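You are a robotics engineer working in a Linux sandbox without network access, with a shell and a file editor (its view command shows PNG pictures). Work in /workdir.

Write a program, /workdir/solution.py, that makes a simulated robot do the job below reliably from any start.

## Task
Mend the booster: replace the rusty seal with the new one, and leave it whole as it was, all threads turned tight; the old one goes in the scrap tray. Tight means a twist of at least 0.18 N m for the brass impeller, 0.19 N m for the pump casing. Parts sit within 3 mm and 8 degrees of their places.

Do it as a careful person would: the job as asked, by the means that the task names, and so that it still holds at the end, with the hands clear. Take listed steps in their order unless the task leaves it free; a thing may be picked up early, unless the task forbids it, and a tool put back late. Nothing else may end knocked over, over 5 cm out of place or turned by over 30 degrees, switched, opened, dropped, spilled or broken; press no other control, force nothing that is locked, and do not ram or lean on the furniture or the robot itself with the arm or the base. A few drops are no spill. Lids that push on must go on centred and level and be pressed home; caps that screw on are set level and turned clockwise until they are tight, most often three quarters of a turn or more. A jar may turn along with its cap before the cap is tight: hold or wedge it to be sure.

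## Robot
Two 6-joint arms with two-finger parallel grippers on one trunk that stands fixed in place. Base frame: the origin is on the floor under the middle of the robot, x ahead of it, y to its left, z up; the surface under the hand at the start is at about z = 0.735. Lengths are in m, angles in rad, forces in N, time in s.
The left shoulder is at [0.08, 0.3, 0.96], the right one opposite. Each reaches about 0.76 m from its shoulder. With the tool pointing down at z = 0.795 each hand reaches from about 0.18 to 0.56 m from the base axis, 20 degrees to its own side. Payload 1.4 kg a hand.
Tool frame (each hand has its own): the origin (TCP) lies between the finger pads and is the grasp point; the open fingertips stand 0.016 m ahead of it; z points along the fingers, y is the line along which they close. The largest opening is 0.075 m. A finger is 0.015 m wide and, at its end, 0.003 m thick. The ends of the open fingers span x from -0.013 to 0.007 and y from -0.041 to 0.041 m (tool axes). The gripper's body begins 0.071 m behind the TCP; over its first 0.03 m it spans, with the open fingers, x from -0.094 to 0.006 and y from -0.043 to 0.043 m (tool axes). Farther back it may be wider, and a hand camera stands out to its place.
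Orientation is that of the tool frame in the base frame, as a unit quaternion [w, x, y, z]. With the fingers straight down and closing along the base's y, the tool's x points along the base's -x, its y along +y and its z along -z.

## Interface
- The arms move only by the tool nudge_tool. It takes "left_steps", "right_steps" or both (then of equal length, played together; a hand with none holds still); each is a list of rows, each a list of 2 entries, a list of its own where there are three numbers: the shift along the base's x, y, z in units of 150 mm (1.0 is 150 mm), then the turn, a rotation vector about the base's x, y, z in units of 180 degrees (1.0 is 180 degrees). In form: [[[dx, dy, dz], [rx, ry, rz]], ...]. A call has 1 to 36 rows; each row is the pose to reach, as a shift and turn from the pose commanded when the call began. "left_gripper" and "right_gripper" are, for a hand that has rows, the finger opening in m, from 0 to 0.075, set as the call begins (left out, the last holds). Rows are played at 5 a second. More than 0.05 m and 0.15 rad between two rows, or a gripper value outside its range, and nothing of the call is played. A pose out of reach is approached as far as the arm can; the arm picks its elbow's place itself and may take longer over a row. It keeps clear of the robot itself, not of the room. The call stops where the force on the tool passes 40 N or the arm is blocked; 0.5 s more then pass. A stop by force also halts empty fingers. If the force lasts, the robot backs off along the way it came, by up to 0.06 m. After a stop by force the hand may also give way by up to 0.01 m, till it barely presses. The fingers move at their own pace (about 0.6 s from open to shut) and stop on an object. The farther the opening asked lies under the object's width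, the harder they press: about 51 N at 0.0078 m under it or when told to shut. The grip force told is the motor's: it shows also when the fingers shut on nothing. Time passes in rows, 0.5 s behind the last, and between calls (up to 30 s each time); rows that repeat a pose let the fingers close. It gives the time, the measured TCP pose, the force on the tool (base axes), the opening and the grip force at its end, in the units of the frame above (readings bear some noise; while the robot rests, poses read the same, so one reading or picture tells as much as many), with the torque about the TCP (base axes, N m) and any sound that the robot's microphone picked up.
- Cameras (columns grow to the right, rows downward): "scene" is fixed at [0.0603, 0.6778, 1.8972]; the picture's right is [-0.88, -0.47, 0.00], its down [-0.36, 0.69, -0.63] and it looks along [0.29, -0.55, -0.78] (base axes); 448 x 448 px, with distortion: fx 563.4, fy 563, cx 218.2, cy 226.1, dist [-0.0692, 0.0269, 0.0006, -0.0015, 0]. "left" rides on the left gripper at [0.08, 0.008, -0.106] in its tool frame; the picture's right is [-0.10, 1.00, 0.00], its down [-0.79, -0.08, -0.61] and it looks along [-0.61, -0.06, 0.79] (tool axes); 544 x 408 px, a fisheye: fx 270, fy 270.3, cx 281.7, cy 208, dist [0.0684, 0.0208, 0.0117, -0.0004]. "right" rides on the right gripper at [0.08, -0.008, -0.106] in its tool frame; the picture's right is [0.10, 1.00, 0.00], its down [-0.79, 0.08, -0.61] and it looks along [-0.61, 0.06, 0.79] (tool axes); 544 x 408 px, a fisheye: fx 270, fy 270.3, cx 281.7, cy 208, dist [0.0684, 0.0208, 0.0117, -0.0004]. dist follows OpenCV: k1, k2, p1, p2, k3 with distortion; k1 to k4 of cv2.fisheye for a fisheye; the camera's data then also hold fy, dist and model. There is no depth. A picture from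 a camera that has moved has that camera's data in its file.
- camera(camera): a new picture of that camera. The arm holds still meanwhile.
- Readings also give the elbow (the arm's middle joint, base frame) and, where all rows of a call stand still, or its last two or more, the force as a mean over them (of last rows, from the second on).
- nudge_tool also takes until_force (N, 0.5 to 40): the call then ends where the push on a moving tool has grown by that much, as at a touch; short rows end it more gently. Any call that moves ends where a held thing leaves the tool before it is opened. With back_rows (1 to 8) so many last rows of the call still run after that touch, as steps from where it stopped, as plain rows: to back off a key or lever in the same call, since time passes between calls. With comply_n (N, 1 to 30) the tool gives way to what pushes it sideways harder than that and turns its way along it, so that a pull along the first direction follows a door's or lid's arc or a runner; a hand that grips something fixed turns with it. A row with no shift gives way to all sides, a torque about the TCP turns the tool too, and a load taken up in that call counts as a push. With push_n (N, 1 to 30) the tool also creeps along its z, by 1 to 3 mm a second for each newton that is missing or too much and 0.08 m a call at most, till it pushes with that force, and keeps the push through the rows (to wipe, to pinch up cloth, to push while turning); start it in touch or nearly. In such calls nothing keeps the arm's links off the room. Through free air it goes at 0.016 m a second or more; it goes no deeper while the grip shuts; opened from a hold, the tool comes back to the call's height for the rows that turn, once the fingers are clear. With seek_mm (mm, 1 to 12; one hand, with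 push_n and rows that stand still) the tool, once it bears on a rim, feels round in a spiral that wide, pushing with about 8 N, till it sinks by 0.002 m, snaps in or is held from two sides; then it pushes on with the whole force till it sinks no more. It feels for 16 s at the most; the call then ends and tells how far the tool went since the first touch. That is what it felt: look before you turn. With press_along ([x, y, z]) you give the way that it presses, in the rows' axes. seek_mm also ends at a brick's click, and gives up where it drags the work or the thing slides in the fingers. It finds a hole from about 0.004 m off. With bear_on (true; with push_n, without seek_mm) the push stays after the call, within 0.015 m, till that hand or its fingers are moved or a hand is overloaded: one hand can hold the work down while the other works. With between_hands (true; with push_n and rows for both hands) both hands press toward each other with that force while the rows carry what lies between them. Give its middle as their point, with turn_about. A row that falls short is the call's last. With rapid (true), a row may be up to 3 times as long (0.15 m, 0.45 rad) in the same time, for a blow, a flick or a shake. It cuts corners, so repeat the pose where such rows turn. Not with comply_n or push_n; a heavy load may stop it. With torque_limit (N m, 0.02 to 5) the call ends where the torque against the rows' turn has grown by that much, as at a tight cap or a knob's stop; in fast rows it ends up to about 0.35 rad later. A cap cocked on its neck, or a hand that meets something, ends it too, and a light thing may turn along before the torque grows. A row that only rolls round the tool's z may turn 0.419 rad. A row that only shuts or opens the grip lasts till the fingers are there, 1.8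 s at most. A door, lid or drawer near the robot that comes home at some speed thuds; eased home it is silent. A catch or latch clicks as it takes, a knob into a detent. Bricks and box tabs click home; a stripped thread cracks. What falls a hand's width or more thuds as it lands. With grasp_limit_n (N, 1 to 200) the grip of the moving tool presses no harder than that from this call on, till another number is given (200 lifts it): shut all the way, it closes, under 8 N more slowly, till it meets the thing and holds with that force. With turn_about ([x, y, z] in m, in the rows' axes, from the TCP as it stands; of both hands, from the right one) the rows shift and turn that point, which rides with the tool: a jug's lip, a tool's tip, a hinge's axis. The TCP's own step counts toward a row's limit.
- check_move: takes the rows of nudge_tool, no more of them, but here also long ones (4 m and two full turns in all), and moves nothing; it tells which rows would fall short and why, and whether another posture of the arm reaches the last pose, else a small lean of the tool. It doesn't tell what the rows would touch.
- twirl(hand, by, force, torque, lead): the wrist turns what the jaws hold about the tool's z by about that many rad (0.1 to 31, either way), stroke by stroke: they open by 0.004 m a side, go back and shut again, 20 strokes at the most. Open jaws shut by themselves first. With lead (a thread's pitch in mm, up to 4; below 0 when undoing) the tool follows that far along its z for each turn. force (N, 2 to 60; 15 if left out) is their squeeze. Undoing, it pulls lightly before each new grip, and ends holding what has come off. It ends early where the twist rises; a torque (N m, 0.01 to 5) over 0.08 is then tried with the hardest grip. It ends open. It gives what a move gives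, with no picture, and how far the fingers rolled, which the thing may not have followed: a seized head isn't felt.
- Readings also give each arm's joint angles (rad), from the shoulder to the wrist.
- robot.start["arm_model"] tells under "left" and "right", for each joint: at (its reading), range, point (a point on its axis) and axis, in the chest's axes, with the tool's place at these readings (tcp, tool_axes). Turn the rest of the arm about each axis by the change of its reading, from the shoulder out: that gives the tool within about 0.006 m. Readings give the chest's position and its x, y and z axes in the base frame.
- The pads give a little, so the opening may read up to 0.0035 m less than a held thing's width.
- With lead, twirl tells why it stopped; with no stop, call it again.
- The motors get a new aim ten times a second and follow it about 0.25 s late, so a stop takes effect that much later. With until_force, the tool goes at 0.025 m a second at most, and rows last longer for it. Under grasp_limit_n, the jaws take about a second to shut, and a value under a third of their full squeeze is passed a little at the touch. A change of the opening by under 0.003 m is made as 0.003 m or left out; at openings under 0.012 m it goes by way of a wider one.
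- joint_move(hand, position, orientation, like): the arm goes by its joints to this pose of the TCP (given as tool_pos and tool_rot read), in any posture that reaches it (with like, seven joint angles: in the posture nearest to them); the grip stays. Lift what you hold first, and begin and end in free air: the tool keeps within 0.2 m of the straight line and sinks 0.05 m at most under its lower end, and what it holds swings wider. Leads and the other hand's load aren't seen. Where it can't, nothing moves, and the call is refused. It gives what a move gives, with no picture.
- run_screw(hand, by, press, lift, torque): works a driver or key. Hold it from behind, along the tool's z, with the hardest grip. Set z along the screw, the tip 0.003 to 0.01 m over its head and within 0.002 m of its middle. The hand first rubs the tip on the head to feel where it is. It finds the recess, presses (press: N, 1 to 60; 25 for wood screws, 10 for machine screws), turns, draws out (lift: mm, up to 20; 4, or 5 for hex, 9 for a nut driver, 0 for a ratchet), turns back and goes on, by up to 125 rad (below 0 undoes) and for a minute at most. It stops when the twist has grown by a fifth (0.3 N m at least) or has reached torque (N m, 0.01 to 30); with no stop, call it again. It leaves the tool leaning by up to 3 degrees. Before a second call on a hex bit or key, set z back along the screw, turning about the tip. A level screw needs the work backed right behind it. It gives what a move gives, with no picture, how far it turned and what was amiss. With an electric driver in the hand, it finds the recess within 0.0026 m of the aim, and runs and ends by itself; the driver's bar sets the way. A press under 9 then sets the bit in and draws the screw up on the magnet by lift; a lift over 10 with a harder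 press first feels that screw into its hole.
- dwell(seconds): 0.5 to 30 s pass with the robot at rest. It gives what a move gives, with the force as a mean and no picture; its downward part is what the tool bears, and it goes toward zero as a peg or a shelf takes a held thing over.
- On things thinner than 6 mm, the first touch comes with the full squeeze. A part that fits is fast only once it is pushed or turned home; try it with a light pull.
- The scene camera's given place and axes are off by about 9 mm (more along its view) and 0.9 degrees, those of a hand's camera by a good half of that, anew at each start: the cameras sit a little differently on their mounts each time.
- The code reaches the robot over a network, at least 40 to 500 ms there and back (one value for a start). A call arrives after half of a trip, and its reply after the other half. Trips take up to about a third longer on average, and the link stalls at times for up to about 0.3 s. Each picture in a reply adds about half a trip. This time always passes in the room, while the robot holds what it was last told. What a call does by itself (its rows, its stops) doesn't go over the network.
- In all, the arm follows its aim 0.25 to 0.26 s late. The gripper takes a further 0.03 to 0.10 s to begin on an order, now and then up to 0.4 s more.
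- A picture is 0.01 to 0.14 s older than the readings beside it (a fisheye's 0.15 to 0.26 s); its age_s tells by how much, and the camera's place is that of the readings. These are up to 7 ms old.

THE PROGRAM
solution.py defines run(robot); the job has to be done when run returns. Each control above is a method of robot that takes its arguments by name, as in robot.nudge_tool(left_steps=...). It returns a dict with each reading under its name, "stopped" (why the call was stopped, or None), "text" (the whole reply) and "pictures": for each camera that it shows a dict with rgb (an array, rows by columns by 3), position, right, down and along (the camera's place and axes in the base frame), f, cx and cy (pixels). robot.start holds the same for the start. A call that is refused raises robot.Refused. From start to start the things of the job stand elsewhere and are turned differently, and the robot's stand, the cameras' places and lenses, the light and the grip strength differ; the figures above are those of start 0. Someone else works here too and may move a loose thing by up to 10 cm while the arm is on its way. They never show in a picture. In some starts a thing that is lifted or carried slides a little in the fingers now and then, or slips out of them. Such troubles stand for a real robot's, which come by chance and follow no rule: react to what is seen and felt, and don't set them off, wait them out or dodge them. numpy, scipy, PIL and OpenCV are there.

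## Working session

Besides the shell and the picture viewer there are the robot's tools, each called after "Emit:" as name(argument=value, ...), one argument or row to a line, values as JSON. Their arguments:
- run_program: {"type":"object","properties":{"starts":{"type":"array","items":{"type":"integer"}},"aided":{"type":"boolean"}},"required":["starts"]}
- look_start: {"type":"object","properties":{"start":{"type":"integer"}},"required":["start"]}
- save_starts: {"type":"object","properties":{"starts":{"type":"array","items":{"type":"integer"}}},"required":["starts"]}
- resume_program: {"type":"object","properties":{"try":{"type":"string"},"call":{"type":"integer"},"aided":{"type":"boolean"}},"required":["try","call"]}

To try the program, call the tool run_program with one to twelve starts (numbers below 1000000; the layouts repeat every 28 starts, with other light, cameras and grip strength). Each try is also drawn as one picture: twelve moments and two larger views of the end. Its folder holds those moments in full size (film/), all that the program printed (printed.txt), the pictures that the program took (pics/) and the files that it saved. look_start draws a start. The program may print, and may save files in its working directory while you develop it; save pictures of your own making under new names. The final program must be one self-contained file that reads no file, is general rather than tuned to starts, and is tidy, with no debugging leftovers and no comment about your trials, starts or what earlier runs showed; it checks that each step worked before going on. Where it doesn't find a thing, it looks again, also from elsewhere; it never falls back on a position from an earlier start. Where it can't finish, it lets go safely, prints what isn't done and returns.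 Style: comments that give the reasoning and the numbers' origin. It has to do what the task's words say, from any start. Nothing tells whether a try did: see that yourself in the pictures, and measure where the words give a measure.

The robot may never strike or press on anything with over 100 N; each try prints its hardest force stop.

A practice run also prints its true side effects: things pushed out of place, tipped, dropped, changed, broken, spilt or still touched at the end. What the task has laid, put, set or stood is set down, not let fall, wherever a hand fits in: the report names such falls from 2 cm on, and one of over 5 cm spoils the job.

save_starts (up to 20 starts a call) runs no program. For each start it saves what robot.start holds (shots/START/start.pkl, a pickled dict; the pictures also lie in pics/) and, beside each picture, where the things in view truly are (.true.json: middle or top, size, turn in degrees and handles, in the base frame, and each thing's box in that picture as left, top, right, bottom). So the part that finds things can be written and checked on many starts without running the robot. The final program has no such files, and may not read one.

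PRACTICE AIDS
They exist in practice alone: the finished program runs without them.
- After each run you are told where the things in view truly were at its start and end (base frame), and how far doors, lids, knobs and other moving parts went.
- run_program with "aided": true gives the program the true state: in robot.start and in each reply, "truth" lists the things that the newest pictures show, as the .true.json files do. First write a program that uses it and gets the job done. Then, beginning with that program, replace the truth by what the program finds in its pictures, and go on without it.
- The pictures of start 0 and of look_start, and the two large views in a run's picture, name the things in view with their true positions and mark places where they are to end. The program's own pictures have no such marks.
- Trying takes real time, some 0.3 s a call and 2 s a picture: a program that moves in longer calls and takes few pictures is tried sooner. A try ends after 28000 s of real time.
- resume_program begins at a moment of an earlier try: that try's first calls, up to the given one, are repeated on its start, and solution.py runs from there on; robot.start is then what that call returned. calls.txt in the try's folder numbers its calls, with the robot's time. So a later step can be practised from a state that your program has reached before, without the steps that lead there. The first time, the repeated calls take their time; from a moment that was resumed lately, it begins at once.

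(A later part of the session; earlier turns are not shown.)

```bash
cd /workdir; cat dev/p5_job.py
```

```text
# ---------------------------------------------------------------- the job

# What else stands on the board, as (x, y, radius, top): a stud, and the handles at its ends.
FIXTURES = [(-0.07, 0.172, 0.006, 0.753)] + [(x, y, 0.02, 0.78) for x in (-0.04, 0, 0.04) for y in (-0.42, 0.42)]
TRAY_Z, TRAY_RADIUS, TRAY_TOP = 0.751, 0.07, 0.771
# Tilts of the hand, best first, that show a held part's side and what lies under it. Over the board, the gripper's
# body allows 40 degrees the other way, and the camera 43 this way.
TILTS = np.radians([27, 22, 32, 36, 16])
ALL_TILTS = np.radians([-39, -30, -20, -10, 0, 10, 20, 27, 35, 43])
# Turns that point a part's axis all ways, about 30 degrees apart.
ATTITUDES = [rot(UP * 2 * np.pi * k / count) @ rot([0, ring * np.pi / 6, 0])
             for ring, count in enumerate((1, 6, 10, 12, 10, 6, 1)) for k in range(count)]
# Where to try next, in millimetres ahead of and beside the hand, when a part catches on its way down. The
# pictures tell the distance from the camera least well.
TAPS = [(0, 0), (0, 0), (1, 0), (-1, 0), (0, 0.9), (0, -0.9), (2, 0), (-2, 0), (1.2, 1.2), (-1.2, -1.2), (1.2, -1.2),
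        (-1.2, 1.2), (0, 0), (0, 2), (0, -2), (3, 0), (-3, 0)]
# The job asks for 0.19 N m. The reading holds up to 0.15 of friction; the loose pump turns along at 1.4.
TIGHT = 0.45


def hand_spheres(opening):
    """Balls (x, y, z, radius) in the tool's frame that cover the fingers, the gripper, the camera and the wrist."""
    finger = np.array([[-0.002, 0.002, 0.010, 0.007], [0, 0.003, -0.014, 0.008], [-0.022, 0.002, -0.012, 0.007],
                       [0, 0.008, -0.044, 0.011], [-0.038, 0.004, -0.044, 0.011]]) + [0, opening / 2, 0, 0]
    half = np.vstack([finger, [[x, 0.04, -0.082, 0.02] for x in (-0.08, -0.045, -0.01)]])
    return np.vstack([half, half * [1, -1, 1, 1], [[0.08, 0, -0.106, 0.03], [0.04, 0, -0.11, 0.025]],
                      [[-0.044, 0, -0.13, 0.035], [-0.044, 0, -0.18, 0.04], [-0.11, 0, -0.19, 0.045]]])


def clearance(tool, opening, cylinders):
    """The gap between the hand and things that stand on the board, given as (x, y, radius, top)."""
    spheres, cylinders = hand_spheres(opening), np.array(cylinders)
    centres = apply(tool, spheres[:, :3])[:, None]
    aside = np.linalg.norm(centres[..., :2] - cylinders[:, :2], axis=-1) - cylinders[:, 2]
    above = centres[..., 2] - cylinders[:, 3]
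    gaps = np.hypot(np.maximum(aside, 0), np.maximum(above, 0)).min(1)
    # The leaflet's foot is 2 cm or more beyond the board, and it leans back from there.
    to_leaflet = BOARD_HALF[0] + 0.02 + 0.3 * (centres[:, 0, 2] - TABLE_Z) - centres[:, 0, 0]
    return (np.minimum(gaps, to_leaflet) - spheres[:, 3]).min()


def hide_cylinders(picture, cylinders):
    ring = heading(np.arange(12) * np.pi / 6)
    for x, y, radius, top in cylinders:
        picture.hide(apply(picture.frame, np.vstack([radius * ring + [x, y, z] for z in (BOARD_Z, top)])), 2)


def stands(frame):
    return lean(frame) < 0.01


class Job:
    def __init__(self, robot):
        self.robot = robot
        self.arms = self.left, self.right = Arm(robot, "left"), Arm(robot, "right")
        self.parts = self.casing, self.diffuser, self.impeller, self.rusty, self.new = make_parts()
        self.new.on_pump = False
        self.pump, self.tray, self.avoided = np.eye(4), None, []
        self.active = self.worker = self.tilt = self.window = None

    # ------------------------------------------------------------ what stands where

    def stack(self):
        return [(part.radius, part.seat, part.seat + part.height + part.thread * part.lead)
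                for part in self.parts if part.on_pump]

    def on_axis(self, z):
        return apply(self.pump, z * UP)

    def pump_cylinders(self):
        """The pump as (x, y, radius, top): its body, outlet, shaft and plate, and the parts on it."""
        pump = [(0, 0, 0.046, COLLAR_Z), (0.06, 0, 0.016, 0.842), (0, 0, 0.007, SHAFT_Z)]
        pump += [(x, y, 0.039, 0.758) for x in (-0.03, 0.03) for y in (-0.034, 0.034)]
        pump += [(0, 0, radius, top) for radius, _, top in self.stack()]
        return [(*apply(self.pump, [x, y, 0])[:2], *size) for x, y, *size in pump]

    def loose_cylinders(self, but=None):
        cylinders = []
        for part in self.parts:
            if part is not but and part.frame is not None:
                hull, middle = apply(part.frame, part.hull), apply(part.frame, part.middle)
                cylinders.append((*middle[:2], np.linalg.norm((hull - middle)[:, :2], axis=1).max(), hull[:, 2].max()))
        return cylinders

    def in_tray(self, point):
        return self.tray is not None and (np.abs(point - self.tray)[:2] < [0.042, 0.052]).all()

    def obstacles(self, but=None):
        tray = [] if self.tray is None else [(*self.tray[:2], TRAY_RADIUS, TRAY_TOP)]
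        if but and but.frame is not None and self.in_tray(apply(but.frame, but.middle)):
            tray = [(*(self.tray + 0.055 * heading(k * np.pi / 8))[:2], 0.004, TRAY_TOP) for k in range(16)]
        return FIXTURES + self.pump_cylinders() + self.loose_cylinders(but) + tray

    def top(self):
        return max(top for *_, top in self.obstacles())

    def travel_height(self, arm, turning=False):
        """The height of the pads at which the hand and its load, even while it is turned over, pass everything."""
        below = apply(arm.tool, PADS) - (apply(arm.load, arm.part.hull) if arm.part else apply(arm.tool, [PADS]))
        hang = (np.linalg.norm(below, axis=1) if turning else below[:, 2]).max()
        return self.top() + max(hang + 0.012, 0.035)

    # ------------------------------------------------------------ looking

    def get_bearings(self, arm):
        """Find the bench from scratch, from a place where the hand is over everything."""
        mounts = [fit_mount(Picture(self.robot.start["pictures"][arm.name]), arm.side)]
        for x, y, tilt in ((0.31, 0.2, 0.2), (0.36, 0.1, 0.3), (0.26, 0.26, 0.1)):
            view = grasp_pose([x, y * arm.side, 0.99], -0.35 * arm.side, tilt)
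            arm.go(raised(arm.aim, view[2, 3] - arm.aim[2, 3]), view)
            picture = Picture(self.robot.camera(camera=arm.name)["pictures"][arm.name])
            mounts.append(fit_mount(picture, arm.side))
            arm.mount = inv(max(mounts, key=lambda fit: fit.merit).frame)
            hide_gripper(picture, arm.mount, arm.width)
            arm.wood = picture.wood_tone()
            picture.tones -= arm.wood
            camera = arm.tool @ arm.mount
            place = find_motor(picture, inv(camera), np.array([0.42, 0, 0]) + grid([0.24, 0.28, 0], 0.005))
            if place is None:
                continue
            camera = pose(-place) @ camera
            guesses = bench_guesses(picture, camera, unit(apply(inv(camera), MOTOR_Z * UP)), self.stack())
            fit = max((Fit(picture, inv(guess), partial(bench_edges, board=np.eye(4), stack=self.stack()),
                           [0.015] * 3 + [0.03] * 3, [14, 10, 7, 5, 3, 2, 2], guess[:3, 3]) for guess in guesses),
                      key=lambda fit: fit.merit)
            if fit.share(BOARD) > 0.6 and fit.share(PLATE) > 0.6:
                picture.frame = fit.frame
                arm.learn(inv(fit.frame) @ inv(arm.mount), fit.doubt)
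                return picture
        raise Trouble(f"the {arm.name} hand's camera doesn't find the pump")

    def fit_bench(self, arm, picture, over):
        """Fit the board and the pump. It stands loose, so from `over` it its place is measured too."""
        board, rest, arm.rest = inv(self.pump), arm.rest, np.zeros(6)
        camera, arm.rest = board @ arm.tool @ arm.mount, rest
        fit_from = partial(Fit, picture, inv(camera), partial(bench_edges, board=board, stack=self.stack()),
                           pivot=camera[:3, 3])
        spread = np.r_[[0.002] * 3, [0.01] * 3, [0.001, 0.001, 0.008] * int(over)]
        fit = fit_from(spread, [7, 5, 3, 2, 2])
        # In a posture that is new to it, the arm's readings may be several degrees off.
        for enough, turns in ((0.75, np.zeros((1, 3))), (0.6, grid([0.07, 0.07, 0], 0.07))):
            if fit.share() < enough:
                wider = max((fit_from(3 * spread, [16, 12, 8, 5, 3, 2, 2], start=[0, 0, 0, *camera[:3, :3] @ turn])
                             for turn in turns), key=Fit.share)
                fit = wider if wider.share() > fit.share() + 0.1 else fit
        return fit

    def look(self, arm, strained=False, weigh_load=True):
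        """Take a picture, and learn from it where the hand, its load and the pump truly are."""
        picture = arm.picture()
        if arm.part:
            if weigh_load:
                self.see_load(arm, picture)
            picture.hide(apply(inv(arm.mount) @ arm.hold, arm.part.hull), 3)
        over = np.linalg.norm((arm.tool - self.pump)[:2, 3]) < 0.05
        fit = self.fit_bench(arm, picture, over)
        missing = fit.count(PLATE) > 20 and fit.share(PLATE, SCREWS, FLANGE) < 0.3
        if over and not missing and (np.linalg.norm(fit.x[6:8]) > 0.0015 or abs(fit.x[8]) > 0.01):
            self.pump = self.pump @ inv(flat_pose(*fit.x[6:]))
        if fit.share() > 0.45 or fit.share(BOARD) > 0.7:
            arm.learn(self.pump @ inv(fit.frame) @ inv(arm.mount), None if strained or missing else fit.doubt[:6])
        picture.frame = inv(arm.tool @ arm.mount)
        self.fit = fit  # DEV
        if missing and fit.share(BOARD) > 0.6 and self.see_pump(picture):
            self.choose_worker()
            raise Trouble("the pump doesn't stay in its place")
        if missing and over:
            raise Trouble("the pump isn't where it was")
        return picture

    def see_pump(self, picture):
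        """Look all over the board for the pump; tells whether it is seen in a new place."""
        place = find_motor(picture, picture.frame, grid([*BOARD_HALF, 0], 0.005))
        if place is None:
            return False
        fit = max((Fit(picture, picture.frame @ flat_pose(*place[:2], yaw_of(self.pump) + turn),
                       partial(bench_edges, board=None, stack=self.stack()), [0.008, 0.008, 0.001, 0.002, 0.002, 0.1],
                       [12, 8, 5, 3, 2, 2], BOARD_Z * UP) for turn in np.arange(-4, 5) * 0.17), key=Fit.share)
        seen = inv(picture.frame) @ fit.frame
        if fit.share() > 0.55:
            self.pump = flat_pose(*apply(seen, BOARD_Z * UP)[:2], yaw_of(seen))
        return fit.share() > 0.55

    def see_load(self, arm, picture):
        """Measure how the part lies in the hand: it can slide between the pads, and swing about them."""
        part = arm.part
        # A picture tells little about a flat part's tilt.
        spread = [0.003, 0.0007, 0.003, 0.01, 0.02 * (part.height / part.radius)**2, 0.02]
        before = inv(arm.mount) @ arm.hold
        fit = part.fit(picture, before, spread)
        if not fit.sound or fit.quality < part.quality - 0.12:
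            swings, slides = np.arange(-6, 7) * 0.12, grid([0.015, 0, 0.018], 0.0015)
            frames = np.concatenate([before @ shifted(about(UP * part.grip_height, [0, swing, 0]), slides)
                                     for swing in swings])
            other = part.find(picture, frames, spread, 0.3 * np.repeat(np.abs(swings), len(slides)))
            if other and (not fit.sound or other.share() > fit.share() + 0.08):
                fit = other
        if fit.sound:
            part.quality = fit.quality
            arm.hold = arm.mount @ fit.frame
        self.load_fit = fit  # DEV

    def see_hexagon(self, picture, frame):
        """The upright casing's pose turned so that two flats of its hexagon face along y."""
        fits = [self.casing.fit(picture, picture.frame @ frame @ flat_pose(0, 0, yaw), [0.001] * 3 + [0.005, 0.005, 0.1])
                for yaw in np.arange(8) * np.pi / 24]
        fit = max(fits, key=lambda fit: fit.share(DETAIL))
        return flat_pose(*frame[:2, 3], yaw_of(inv(picture.frame) @ fit.frame), frame[2, 3])

    def fit_on_axis(self, picture, part):
        """The part's fit if it is on the pump's axis, at its seat or above."""
        frames = picture.frame @ self.pump @ shifted(pose((part.seat + 0.015) * UP), grid([0.001, 0.001, 0.017], 0.001))
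        return part.find(picture, frames, [0.0004, 0.0004, 0.003, 0.02, 0.02, 0.01])

    def fit_standing(self, picture, part, place):
        level = BOARD_Z if abs(place[2] - BOARD_Z) < 0.005 else place[2]
        frames = shifted(flat_pose(*place[:2], 0 if part.frame is None else yaw_of(part.frame), level),
                         grid([0.009, 0.009, 0], 0.001))
        return part.find(picture, picture.frame @ frames, [0.003, 0.003, 0.0015, 0.006, 0.006, 0.01])

    def fit_fallen(self, picture, part, place, rise):
        """The part's fit, turned any way, if it rests about on `place` or up to `rise` higher or lower."""
        shifts = grid([0.5 * part.radius, 0.5 * part.radius, 0], part.radius / 8)
        eye = inv(picture.frame)[:3, 3]
        ray = (eye - place) / (eye - place)[2]
        shifts = np.vstack([shifts + lift * ray for lift in grid([0, 0, rise], 0.008)[:, 2]])
        fit = part.find_turned(picture, [part.resting(place, turn) for turn in ATTITUDES], shifts, 0.004)
        return fit if fit.sound else None

    def likely_places(self, picture, part, places, count, upright=False):
        turns = ATTITUDES[:1] + ([] if upright else ATTITUDES[17:29:2] + ATTITUDES[-1:])
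        scores = np.max([colour_scores(picture, picture.frame @ shifted(part.resting(0 * UP, turn), places), part.probes)
                         for turn in turns], 0)
        return [places[k] for k in best_apart(scores, places, 0.01 + 0.8 * part.radius, count) if scores[k] > 0.3]

    def sightings(self, picture, part):
        """Poses that a part which isn't in a hand may have: where it last was, then all over.

        Each comes with its fit and its odds: most often a part stands on the board or sits on the pump's axis.
        """
        found, lost = [], part.frame is None and part.handled

        def add(fit, odds):
            if fit:
                found.append((inv(picture.frame) @ fit.frame, fit, odds))

        def good():
            return not lost and any(fit.share() > 0.5 for _, fit, _ in found)

        def around(place, upright):
            add(self.fit_standing(picture, part, place), 0.1)
            if not upright:
                add(self.fit_fallen(picture, part, place, 0.008), -0.15 * (place[2] < BOARD_Z - 0.005))

        if lost or (part.frame is not None and part.bottom(part.frame) > MOTOR_Z):
            add(self.fit_on_axis(picture, part), 0.1)
            places = self.on_axis(COLLAR_Z + 0.008) + grid([0.032, 0.032, 0.016], 0.004)
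            for place in self.likely_places(picture, part, places, 2):
                add(self.fit_fallen(picture, part, place, 0.016), -0.05)
        bare = picture.hidden.copy()
        hide_cylinders(picture, [thing for thing in self.pump_cylinders() if thing[3] > MOTOR_Z] + self.loose_cylinders(part))
< truncated lines 262-547 >
...rm.tool, PADS)[2] + 0.035
        arm.relax()
        arm.let_go(arm.part.opening)
        arm.go(raised(arm.tool, rise), step=0.01)

    def set_aside(self, arm):
        part, (point, yaw, tilt) = arm.part, self.plan_spot(arm)
        self.put_down(arm, np.r_[point[:2], BOARD_Z], yaw, tilt)
        if part.frame is None:
            self.find_part(part)

    def scrap(self, arm):
        """Set the held seal down in the tray, which is looked at last from right above; False if out of reach."""
        for _ in range(5):
            planned = self.tray
            tilts = [np.clip(tilt_of(arm.hold), 0, 0.7), 0.45, 0.15]
            for tilt, turn in product(tilts, (0, 0.3, -0.3, 0.6, -0.6)):
                yaw = arm.radial(planned) + turn
                low, high = (grasp_pose([*planned[:2], TRAY_Z + height], yaw, tilt) for height in (0.015, 0.15))
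                if arm.reaches(low, high):
                    break
            else:
                return False
            self.travel(arm, high)
            if not self.see_tray(self.look(arm)):
                self.find_tray([arm])
            elif np.linalg.norm(self.tray - planned) < 0.012:
                self.put_down(arm, np.r_[self.tray[:2], TRAY_Z], yaw, tilt)
                return True
        raise Trouble("the tray doesn't stay in its place")

    # ------------------------------------------------------------ at the pump

    def hover(self, arm, part, yaw, tilt):
        """Look at the pump from just above the part that is on top."""
        self.travel(arm, grasp_pose(self.on_axis(self.top() + 0.03), yaw, tilt), part.opening)
        return self.look(arm)

    def height_on_pump(self, picture, part):
        """The height at which the part's underside is seen on the pump's axis, or None."""
        fit = self.fit_on_axis(picture, part)
        self.part_fit = fit  # DEV
        return fit and (inv(picture.frame) @ fit.frame)[2, 3]

    def grip_on_pump(self, arm, part, z, yaw, tilt):
        """With the open hand about the part or just above it, grip it; its underside is at height z."""
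        for _ in range(3):
            target = grasp_pose(self.on_axis(z + part.grip_height), yaw, tilt)
            if arm.tool[2, 3] - target[2, 3] > 0.008:
                arm.settle(raised(target, arm.tool[2, 3] - target[2, 3]), 0.0015)
                arm.lower(target, 0.008)
            arm.settle(target, 0.0013)
            if self.grip(arm, part, pose(self.on_axis(z))):
                return
            arm.let_go(part.opening)
            arm.go(raised(target, 0.03), step=0.01)
            picture = self.look(arm)
            if part is self.casing:
                yaw += wrap(yaw_of(self.see_hexagon(picture, pose(self.on_axis(z)))) - yaw, np.pi / 3)
        part.on_pump, part.handled = False, True
        raise Trouble(f"the {part.name} can't be gripped on the pump")

    def swing(self, arm, angle, step, **options):
        """Turn the held part about the pump's axis, following its thread; tells of any stop."""
        part, start, before = arm.part, arm.aim, yaw_of(arm.tool)
        count = int(abs(angle) / step) + 1
        stop = arm.play([about(self.on_axis(0), UP * share, UP * part.lead * share) @ start
                         for share in np.arange(1, count + 1) * angle / count], **options)
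        part.undone += wrap(yaw_of(arm.tool) - before)
        return stop

    def regrip(self, arm, toward):
        """Open, swing back toward one end of the window, and grip again; the casing by two flats."""
        part, yaw = arm.part, yaw_of(arm.tool)
        arm.relax()
        arm.let_go(part.opening)
        back = toward - yaw
        if part is self.casing:
            back = np.fix(back / (np.pi / 3) + 0.04 * np.sign(back)) * np.pi / 3
        arm.go(*(grasp_pose(self.on_axis(part.level() + part.grip_height + 0.003), yaw + back * share, self.tilt)
                 for share in np.linspace(0, 1, int(abs(back) / 0.1) + 2)))
        self.look(arm)
        self.grip_on_pump(arm, part, part.level(), yaw + back, self.tilt)

    def comes_free(self, arm, pull=0.012):
        """Pull with a few newtons; a part that stays on its thread is let down again."""
        start = arm.tool
        arm.go(raised(start, pull), step=0.003)
        if arm.tool[2, 3] - start[2, 3] > 0.003:
            arm.part.on_pump, arm.part.undone = False, arm.part.thread
            return True
        arm.go(start, step=0.006)
        return False

    def unscrew(self, part):
        arm, (first, last) = self.worker, self.window
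        # Views from across the window teach the joints' offsets, on which the strokes' roundness depends.
        for yaw in (last, (first + last) / 2, first) if part is self.casing else (first,):
            picture = self.hover(arm, part, yaw, self.tilt)
        if part is self.casing:
            yaw += (yaw_of(self.see_hexagon(picture, pose(self.on_axis(part.level())))) - yaw) % (np.pi / 3)
            self.hover(arm, part, yaw, self.tilt)
        # A part that has been handled before may come free at any time.
        due = -np.inf if part.handled else part.thread - 1.0
        self.grip_on_pump(arm, part, part.level(), yaw, self.tilt)
        if part.undone > due and self.comes_free(arm):
            return arm
        for _ in range(int(part.thread) + 8):
            # The first degrees of a thread can bind against the way back; a light pull or a turn forward frees them.
            binds = self.swing(arm, last - yaw_of(arm.tool), 0.1, torque_limit=1.0)
            if binds:
                arm.relax()
            if (binds or part.undone > due) and self.comes_free(arm):
                return arm
            if binds:
                self.regrip(arm, last)
                self.swing(arm, -0.6, 0.04, torque_limit=0.3)
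            self.regrip(arm, first)
        raise Trouble(f"the {part.name} doesn't come off its thread")

    def pull_off(self, part):
        """Grip a part that only sits on the pump. The old seal goes best with the hand on the tray's side."""
        arms = sorted(self.arms, key=lambda arm: arm is not self.fitter(self.worker, part))
        for arm, tilt in product(arms, (self.tilt, *TILTS)):
            if self.serves_pump(arm, part, tilt):
                yaw = arm.radial(self.on_axis(0))
                self.hover(arm, part, yaw, tilt)
                z = self.height_on_pump(self.hover(arm, part, yaw, tilt), part)
                self.grip_on_pump(arm, part, z if part.handled and z and z > part.seat + 0.004 else part.seat, yaw, tilt)
                return arm
        raise Trouble(f"the {part.name} is out of reach")

    def lift_out(self, arm):
        """Draw the held part up along the axis, turning the hand back to where the arm reaches highest."""
        part = arm.part
        part.on_pump = False
        start, back = arm.load, arm.radial(self.on_axis(0)) - yaw_of(arm.load)
        rise = self.top() + 0.015 - start[2, 3]
        arm.go(*(flat_pose(*self.on_axis(0)[:2], yaw_of(start) + back * max(2 * share - 1, 0), start[2, 3] + rise * share)
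                 @ inv(arm.hold) for share in np.linspace(0.1, 1, 10)), step=0.004)
        self.look(arm)
        if arm.load[2, 3] < self.top() - 0.002:
            raise Trouble(f"the {part.name} hasn't come off")

    def check_hold(self, arm):
        """A part that has slid or swung far in the fingers is better set down and gripped anew."""
        part = arm.part
        pads = apply(inv(arm.hold), PADS)
        serves = any(self.serves_pump(arm, part, tilt_of(arm.hold) + slack) for slack in (0, 0.05, -0.05))
        if not serves or abs(pads[2] - max(part.grip_height, TIPS)) > 0.009:
            raise Trouble(f"the {part.name} doesn't stay as it is gripped")

    def insert(self, arm):
        """Lower the held part along the pump's axis until it rests on its seat or on the start of its thread."""
        part, yaw = arm.part, arm.radial(self.on_axis(0))
        part.undone = part.thread

        def centred(z, tap=(0, 0)):
            # On average the pictures put a held part 0.6 mm too far from the camera.
            return flat_pose(*self.on_axis(0)[:2], yaw, z) @ flat_pose(*np.add(tap, (0.6, 0)) * 0.001)

        self.travel(arm, centred(max(self.top(), part.ledges[0]) + 0.013) @ inv(arm.hold))
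        self.look(arm)
        self.check_hold(arm)
        arm.settle(centred(max(self.top(), part.ledges[0]) + 0.011), 0.0007)
        for ledge in part.ledges:
            for tap in TAPS:
                arm.lower(centred(ledge + 0.006, tap), 0.003)
                self.look(arm)
                if arm.lower(centred(ledge - 0.004, tap), 0.002, 0.0006):
                    break
                self.look(arm, strained=True)
                if arm.load[2, 3] < ledge - 0.0025:
                    break
                self.blocked(arm, ledge)  # DEV
                arm.go(centred(ledge + 0.014, tap) @ inv(arm.hold), step=0.005)
                self.check_hold(arm)
            else:
                raise Trouble(f"the {part.name} doesn't go on")
        arm.lower(centred(part.level() - 0.004), 0.003, guided=True)
        # Down in its seat the part's lower edge is hidden, so the hand's height has to tell.
        self.look(arm, strained=True, weigh_load=False)
        if arm.load[2, 3] > part.level() + 0.004:
            raise Trouble(f"the {part.name} doesn't go home")
        part.on_pump = True

    def tighten(self, arm):
        """Turn on by single degrees until the twist is enough; False if the part just turns along."""
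        start = yaw_of(arm.tool)
        for _ in range(30):
            lag = wrap(yaw_of(arm.tool) - yaw_of(arm.aim))
            if arm.twist > TIGHT and lag > 0.05:
                return True
            if yaw_of(arm.tool) < self.window[0] - 0.04 or (start - yaw_of(arm.tool) > 0.1 and lag < 0.03):
                break
            self.swing(arm, -0.022, 0.011)
        return False

    def stroke(self, arm):
        """Turn clockwise to the window's end; tells whether the part got tight on the way."""
        for _ in range(12):
            left = yaw_of(arm.tool) - self.window[0]
            if left < 0.06:
                break
            # A stop comes a third of a second late, so the last 50 degrees are turned slowly.
            free = arm.part.undone - 0.9
            angle, step = (min(left, free), 0.07) if free > 0.1 else (min(left, 0.6), 0.02)
            stop = self.swing(arm, -angle, step, torque_limit=0.3)
            if (stop or wrap(yaw_of(arm.tool) - yaw_of(arm.aim)) > 0.05) and self.tighten(arm):
                return True
        return False

    def screw_on(self, arm):
        part = arm.part
        # The flat impeller may lie askew in the fingers; let go on its shaft, it settles level.
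        if part is self.impeller:
            self.regrip(arm, self.window[1])
        for count in range(int(part.thread) + 8):
            if self.stroke(arm):
                if part.undone > 2.5:
                    raise Trouble(f"the {part.name} jams on its thread")
                part.undone = 0.0
                return
            if count == 0 and self.comes_free(arm):
                raise Trouble(f"the {part.name} doesn't take its thread")
            self.regrip(arm, self.window[1])
        raise Trouble(f"the {part.name} doesn't get tight")

    # ------------------------------------------------------------ the steps

    def fetch(self, part):
        """Get a part into a hand, from wherever it is."""
        for _ in range(6):
            if part.frame is None and not part.on_pump:
                self.find_part(part)
            if part.on_pump:
                arm = self.unscrew(part) if part.thread else self.pull_off(part)
                self.lift_out(arm)
                return arm
            arm = self.pick(part)
            if arm:
                return arm
        raise Trouble(f"the {part.name} can't be gripped")

    def take_off(self, part):
        if part.frame is None and not part.on_pump:
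            self.find_part(part)
        if part is self.rusty and part.frame is not None and self.in_tray(apply(part.frame, part.middle)):
            return
        arm = self.fetch(part)
        if part is not self.rusty:
            self.set_aside(arm)
        elif not self.scrap(arm):
            raise Trouble("the tray is out of reach")

    def put_on(self, part):
        arm = self.fetch(part)
        self.check_hold(arm)
        self.insert(arm)
        if part.thread:
            self.screw_on(arm)
        self.release(arm)
        z = self.height_on_pump(self.look(arm), part)
        if z and z > part.seat + 0.005:
            raise Trouble(f"the {part.name} stands proud of its seat")

    def withdraw(self, part):
        """Leave what was under way so that the hand ends empty and above everything."""
        arm = self.active
        if arm is None:
            return
        arm.relax()
        if arm.part and np.linalg.norm(arm.load[:3, 3] - self.on_axis(part.level())) < 0.008:
            part.on_pump = not self.comes_free(arm)
        if part.on_pump or not arm.part:
            arm.let_go(max(part.opening, arm.width))
        # A part that is lost may lie on top of the pump.
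        rise = self.travel_height(arm) + (0 if arm.part else 0.03) - apply(arm.tool, PADS)[2]
        arm.go(raised(arm.tool, max(rise, 0.01)), step=0.008)
        self.look(arm)
        if arm.part:
            self.set_aside(arm)

    def attempt(self, step, part):
        """Do a step; after any trouble, draw back, see how things lie, and begin it anew."""
        failure = None
        for _ in range(10):
            try:
                if failure:
                    self.withdraw(part)
                return step(part)
            except Trouble as trouble:
                failure = trouble
                self.note(trouble)  # DEV
        raise failure

    def blocked(self, arm, ledge):  # DEV
        pass  # DEV

    def note(self, trouble):  # DEV
        pass  # DEV

    def survey(self):
        for arm in self.arms:
            picture = self.get_bearings(arm)
            if arm is self.left:
                self.see_loose(picture, self.new)
            else:
                self.see_tray(picture)
            self.park(arm)
        if self.new.frame is None:
            self.find_part(self.new)
        if self.tray is None:
            self.find_tray(self.arms)
        self.choose_worker()

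    def mend(self):
        self.survey()
        for part in (self.casing, self.diffuser, self.impeller, self.rusty):
            self.attempt(self.take_off, part)
        for part in (self.new, self.impeller, self.diffuser, self.casing):
            self.attempt(self.put_on, part)
        self.park(self.active)


def run(robot):
    job = Job(robot)
    try:
        job.mend()
    except Trouble as trouble:
        print("Not done:", trouble)
```

```bash
cd /workdir; sed -n 255,550p dev/p5_job.py
```

```text
        if lost or (part.frame is not None and part.bottom(part.frame) > MOTOR_Z):
            add(self.fit_on_axis(picture, part), 0.1)
            places = self.on_axis(COLLAR_Z + 0.008) + grid([0.032, 0.032, 0.016], 0.004)
            for place in self.likely_places(picture, part, places, 2):
                add(self.fit_fallen(picture, part, place, 0.016), -0.05)
        bare = picture.hidden.copy()
        hide_cylinders(picture, [thing for thing in self.pump_cylinders() if thing[3] > MOTOR_Z] + self.loose_cylinders(part))
        if part.frame is not None and part.bottom(part.frame) < MOTOR_Z:
            around(np.r_[apply(part.frame, part.middle)[:2], max(part.bottom(part.frame), TABLE_Z)], stands(part.frame))
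        if not good():
            for place in self.likely_places(picture, part, BOARD_Z * UP + grid([*BOARD_HALF, 0], part.radius / 5), 4, True):
                around(place, True)
        if part.handled and not good():
            places = grid([0.26, 0.4, 0], max(part.radius / 4, 0.004))
            places[:, 2] = np.where(np.abs(places[:, 0]) < BOARD_HALF[0], BOARD_Z, TABLE_Z)
            for place in self.likely_places(picture, part, places, 4):
                around(place, False)
        picture.hidden = bare
        self.part_fits = found  # DEV
        return found

    def believe(self, picture, part, frame):
        """Take it that the part lies so; a rim that is level to within 4 mm means that it stands."""
        if part.reversible and frame[2, 2] < 0:
            frame = part.reverse(frame)
        level = lean(frame) * part.radius < 0.004
        part.on_pump = level and np.linalg.norm((frame - self.pump)[:2, 3]) < 0.003 and frame[2, 3] < part.seat + 0.034
        part.frame = None if part.on_pump else frame
        if level and frame[2, 3] < MOTOR_Z:
            part.frame = pose(apply(frame, part.middle) - part.middle)
            if part is self.casing:
                part.frame = self.see_hexagon(picture, part.frame)

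    def see_loose(self, picture, part):
        """Bring a part's place up to date from one picture; tells whether it is seen."""
        found = self.sightings(picture, part)
        part.frame = None
        if found:
            self.believe(picture, part, max(found, key=lambda entry: entry[1].quality + entry[2])[0])
        return bool(found)

    def see_tray(self, picture):
        places = BOARD_Z * UP + grid([*BOARD_HALF, 0], 0.004)
        scores = colour_scores(picture, picture.frame @ shifted(np.eye(4), places), TRAY_PROBES)
        if scores.max() > 0.75:
            self.tray = places[scores > scores.max() - 0.06].mean(0)
        return scores.max() > 0.75

    def views(self, arms, near, height):
        """Pictures from more and more places, those nearest to `near` first."""
        spots = [(arm, np.array([x, y * arm.side])) for arm in arms
                 for x, y in ((-0.07, 0.2), (-0.14, 0.1), (0.0, 0.3), (-0.02, 0.0))]
        for arm, spot in sorted(spots, key=lambda entry: np.linalg.norm(entry[1] - near[:2])
                                + 0.1 * (entry[0] is not self.active)):
            point = np.r_[spot, max(0.96, self.travel_height(arm) + height)]
            for tilt in (0.1, 0.25, 0.4, 0.55):
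                view = grasp_pose(point, arm.radial(point), tilt)
                if arm.reaches(view):
                    self.travel(arm, view)
                    yield self.look(arm)
                    break

    def find_tray(self, arms):
        if not any(self.see_tray(picture) for picture in self.views(arms, np.array([0, -0.25]), 0)):
            raise Trouble("the tray is nowhere to be seen")

    def find_part(self, part):
        """Look round for a part. What only looks like it seldom does so from two sides, so a second view decides."""
        pictures, found, best = [], [], (0,)
        for picture in self.views(self.arms, self.active.tool[:3, 3] if self.active else 0 * UP, part.height):
            pictures.append(picture)
            found += [(frame, odds, []) for frame, _, odds in self.sightings(picture, part)]
            for frame, odds, qualities in found:
                qualities += [part.fit(other, other.frame @ frame, [0.002] * 3 + [0.03, 0.03, 0.1]).quality
                              for other in pictures[len(qualities):]]
                if len(qualities) > 1 and np.sort(qualities)[-2] + odds > best[0]:
                    best = np.sort(qualities)[-2] + odds, pictures[np.argmax(qualities)], frame
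            self.confirmed = found, best  # DEV
            if best[0] > 0.9 - 0.04 * len(pictures):
                return self.believe(best[1], part, best[2])
        part.handled = True
        raise Trouble(f"the {part.name} is nowhere to be seen")

    # ------------------------------------------------------------ planning and moving

    def park(self, arm):
        point = np.array([0.34, 0.36 * arm.side, 0.98]) + arm.shift
        self.active = arm
        self.travel(arm, grasp_pose(point, 0, 0.2))
        self.active = None

    def travel(self, arm, target, grip=None):
        """Up, across over everything, and down to a pose of the tool; one arm works at a time."""
        if self.active not in (arm, None):
            self.park(self.active)
        self.active = arm
        start = arm.aim
        turning = np.linalg.norm((target - start)[2, :3]) > 0.3
        high = self.travel_height(arm, turning)
        if np.linalg.norm((target - start)[:2, 3]) < 0.02 and not turning:
            return arm.go(target, grip=grip)
        # Friction and the load keep a rising hand up to 6 mm under its aim.
        rise = high + 0.005 - apply(start, PADS)[2]
        if rise > 0.003:
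            arm.go(raised(start, rise), step=0.015)
        arm.go(raised(target, max(high + 0.005 - apply(target, PADS)[2], 0)), target, grip=grip)

    def turning_room(self, arm, tilt):
        """The headings between which the hand can turn about the pump's axis, up to 66 degrees each way."""
        radial, ends = arm.radial(self.on_axis(0)), []
        if not arm.reaches(*(grasp_pose(self.on_axis(z), radial, tilt) for z in (0.865, 0.975))):
            return radial, radial
        for way in (-1, 1):
            swing = 1.15
            while swing > 0 and not arm.reaches(*(grasp_pose(self.on_axis(z), radial + way * swing, tilt)
                                                  for z in (0.865, 0.93))):
                swing -= 0.05
            ends.append(radial + way * swing)
        return tuple(ends)

    def choose_worker(self):
        """The arm nearer to the pump does the turning, at the tilt that gives it the longest strokes."""
        self.worker = min(self.arms, key=lambda arm: np.linalg.norm((arm.kinematics.points[0] + arm.shift)[:2]
                                                                    - self.pump[:2, 3]) + 0.02 * arm.side)
        rooms = {tilt: self.turning_room(self.worker, tilt) for tilt in TILTS}
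        self.tilt = max(rooms, key=lambda tilt: round(np.ptp(rooms[tilt]), 1))
        self.window = rooms[self.tilt]
        if np.ptp(self.window) < 1.15:
            raise Trouble("the pump is out of reach")

    def serves_pump(self, arm, part, tilt):
        """Whether the arm can bring a part to the pump, or take it from there, with its hand at this tilt."""
        if not 0.15 < tilt < 0.75 or (part.thread and arm is not self.worker):
            return False
        yaw = arm.radial(self.on_axis(0))
        heights = part.seat + part.grip_height, max([*part.ledges, SHAFT_Z]) + part.grip_height + 0.03
        return arm.reaches(*(grasp_pose(self.on_axis(z), yaw, tilt) for z in heights))

    def fitter(self, arm, part):
        """The arm that takes a part to where it belongs: this one, if it can."""
        if part is self.rusty:
            return self.left if self.tray[1] > 0 else self.right
        return arm if any(self.serves_pump(arm, part, tilt) for tilt in TILTS) else self.worker

    def grip_point(self, part):
        """Where the pads go on a loose part: a toppled one is held by its middle, the casing always by its hexagon."""
        height = part.grip_height if lean(part.frame) < 0.6 or part is self.casing else part.height / 2.2
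        point = apply(part.frame, height * UP)
        return np.r_[point[:2], max(point[2], max(part.bottom(part.frame), TABLE_Z) + TIPS + 0.0005)]

    def headings(self, arm, point, along=0.0, period=None):
        """Headings for the hand at a point: any, or those that are whole periods from `along`."""
        radial = arm.radial(point)
        if period is None:
            return radial + np.arange(-7, 8) * 0.2
        return radial + wrap(along - radial, period) + np.arange(-1, 2) * period

    def grip_heading(self, part):
        """A heading at which the fingers fit a loose part, and its period; None if any will do."""
        axis = part.frame[:3, 2]
        if abs(axis[2]) < 0.975:
            return np.arctan2(axis[1], axis[0]), np.pi
        return (yaw_of(part.frame), np.pi / 3) if part is self.casing else (0.0, None)

    def worth(self, arm, part, point, yaw, tilt, things):
        """The room round the hand, which counts up to 25 mm, less a little for a turned wrist."""
        room = clearance(grasp_pose(point, yaw, tilt), part.opening, things)
        return min(room, 0.025) - 0.008 * min(abs(yaw - arm.radial(point)), 1.4), room

    def can_stoop(self, arm, part, point, yaw, tilt):
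        high = self.top() + part.grip_height + 0.015
        return arm.reaches(*(grasp_pose([*point[:2], z], yaw, tilt) for z in (point[2] - 0.005, high)))

    def plan_pick(self, part):
        """The arm, heading and tilt for picking a part up; best are those that get it upright to the pump."""
        point, things, options = self.grip_point(part), self.obstacles(but=part), []
        for arm in self.arms:
            fits, serves = self.fitter(arm, part) is arm, cache(partial(self.serves_pump, arm, part))
            for yaw in self.headings(arm, point, *self.grip_heading(part)):
                for tilt in [*TILTS, 0.0, 0.75] if stands(part.frame) else ALL_TILTS:
                    upright = tilt_of(part.hold(grasp_pose(point, yaw, tilt), part.frame))
                    # Beyond these tilts the fingers' flanks meet the casing's shoulder.
                    if abs(yaw - arm.radial(point)) < 2.2 and (part is not self.casing or -1.15 < upright < 1.65):
                        worth, room = self.worth(arm, part, point, yaw, tilt, things)
                        delivers = fits and (part is self.rusty or serves(round(upright, 2)))
                        worth += 0.015 * delivers + 0.003 * (arm is self.worker)
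                        worth -= 0.01 * abs(upright - self.tilt) + 0.03 * max(abs(upright) - 0.75, 0)
                        options.append((worth - 0.1 * max(-arm.side * point[1], 0), room, arm, yaw, tilt))
        for _, room, arm, yaw, tilt in sorted(options, key=lambda option: -option[0]):
            if room > -0.004 and self.can_stoop(arm, part, point, yaw, tilt):
                return arm, yaw, tilt
        raise Trouble(f"no hand gets at the {part.name}")

    def plan_spot(self, arm):
        """A free place for the held part from which it can go to the pump, with the hand's heading and tilt there.

        The tilt is the one that stands the part most nearly upright.
        """
        part, things, upright = arm.part, self.obstacles(but=arm.part), tilt_of(arm.hold)
        fitter, best = self.fitter(arm, part), np.clip(upright, ALL_TILTS[0], ALL_TILTS[-1])
        places = (BOARD_Z + max(part.grip_height, TIPS)) * UP + grid([0.1, 0.36, 0], 0.02)
        # An arm keeps to its own side of the pump, unless it passes the part to the other one.
        places = places[arm.side * places[:, 1] > (0 if fitter is arm else -0.15)]
        cylinders = np.array(things + self.avoided)
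        gaps = (np.linalg.norm(places[:, None, :2] - cylinders[:, :2], axis=-1) - cylinders[:, 2]).min(1) - part.radius
        # Near the pump is best; an arm that is stretched far feels a touch badly.
        reach = np.linalg.norm((places - arm.kinematics.points[0] - arm.shift)[:, :2], axis=1)
        order = np.argsort(np.linalg.norm(places[:, :2] - self.pump[:2, 3], axis=1) - 0.3 * arm.side * places[:, 1]
                           + 2 * np.maximum(reach - 0.42, 0))
        # A part that will come down on its side needs room to topple, and a heading across the arm's reach: there
        # the hand can tilt both ways.
        topples = abs(upright - best) > 0.6
        for tilt, wanted in product(best * np.array([1, 0.7, 0.4, 0]), (0.022, 0.012, 0.004)):
            for point in places[order][gaps[order] > 2 * wanted + topples * part.radius][:60]:
                yaws = self.headings(arm, point)
                yaws = yaws[np.abs(yaws - arm.radial(point)) > 1.1] if topples else yaws
                options = sorted((self.worth(arm, part, point, yaw, tilt, things)[0], yaw) for yaw in yaws)
                yaw = next((yaw for worth, yaw in options[::-1]
                            if worth > wanted and self.can_stoop(arm, part, point, yaw, tilt)), None)
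                if yaw is not None and self.leaves_room(part, point, wanted) and (
                        fitter is arm or self.gets_at(fitter, part, point, things)):
                    return point, yaw, tilt
        raise Trouble(f"there is no room on the board for the {part.name}")

    def gets_at(self, arm, part, point, things):
        return any(self.worth(arm, part, point, yaw, self.tilt, things)[1] > 0.004
                   and self.can_stoop(arm, part, point, yaw, self.tilt) for yaw in self.headings(arm, point))

    def leaves_room(self, part, point, wanted):
        """Whether the new seal, which is fetched first, can still be got at once the part stands at a point."""
        seal = self.new
        if seal is part or seal.frame is None:
            return True
        grip = self.grip_point(seal)
        hand = grasp_pose(grip, (self.left if grip[1] > 0 else self.right).radial(grip), TILTS[0])
        return clearance(hand, seal.opening, [(*point[:2], part.radius, BOARD_Z + part.height)]) > wanted

    # ------------------------------------------------------------ handling parts

    def grip(self, arm, part, frame):
        """Shut the fingers on a part that lies so."""
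        if not arm.shut(part):
            return False
        arm.part, arm.hold = part, part.hold(arm.tool, frame)
        part.frame, part.handled, part.quality = None, True, np.inf
        return True

    def pick(self, part):
        """Take a loose part up. It is looked at last from just above, as it may be moved meanwhile."""
        arm, yaw, tilt = self.plan_pick(part)
        planned = part.frame
        point = self.grip_point(part)
        low = apply(planned, part.hull)[:, 2].max() + 0.025 - point[2]
        for height in (max(self.travel_height(arm) - point[2], 0.06), low):
            self.travel(arm, grasp_pose(point + height * UP, yaw, tilt), part.opening)
            self.see_loose(self.look(arm), part)
            if part.frame is None or not part.lies_alike(part.frame, planned):
                return None
            point, (along, period) = self.grip_point(part), self.grip_heading(part)
            yaw += np.clip(wrap(along - yaw, period), -0.6, 0.6) if period else 0
        target = grasp_pose(point, yaw, tilt)
        arm.settle(raised(target, low), 0.0015)
        sure = stands(part.frame)
        if arm.lower(target, 0.007) or arm.tool[2, 3] - target[2, 3] < (0.003 if sure else 0.008):
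            if self.grip(arm, part, part.frame) and (sure or self.comes_free(arm, 0.018)):
                return arm
            arm.let_go(part.opening)
        arm.go(raised(target, low + 0.01), step=0.01)
        return None

    def put_down(self, arm, place, yaw, tilt):
        """Set the held part on a level surface at `place`, let go and rise."""
        part = arm.part

        def goal():
            slant = tilt_of(arm.hold) - tilt
            return part.resting(place, rot(UP * yaw) @ rot([0, slant * (abs(slant) > 0.1), 0]))

        self.travel(arm, raised(goal(), 0.03) @ inv(arm.hold))
        self.look(arm)
        target = goal()
        # A part that is gripped low hangs above the fingertips, which touch first.
        tips = apply(target @ inv(arm.hold), PADS)[2] - TIPS
        arm.lower(raised(target, max(place[2] - tips, 0) - 0.002), 0.005)
        if arm.load[2, 3] - target[2, 3] > 0.012:
            self.avoided.append((*place[:2], 0.02, BOARD_Z))
            raise Trouble(f"something is in the way under the {part.name}")
        frame = flat_pose(*arm.load[:2, 3], yaw_of(arm.load), place[2]) if stands(target) else None
        self.release(arm)
        part.frame = frame

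    def release(self, arm):
        rise = apply(arm.load, arm.part.hull)[:, 2].max() - apply(arm.tool, PADS)[2] + 0.035
        arm.relax()
        arm.let_go(arm.part.opening)
        arm.go(raised(arm.tool, rise), step=0.01)
```

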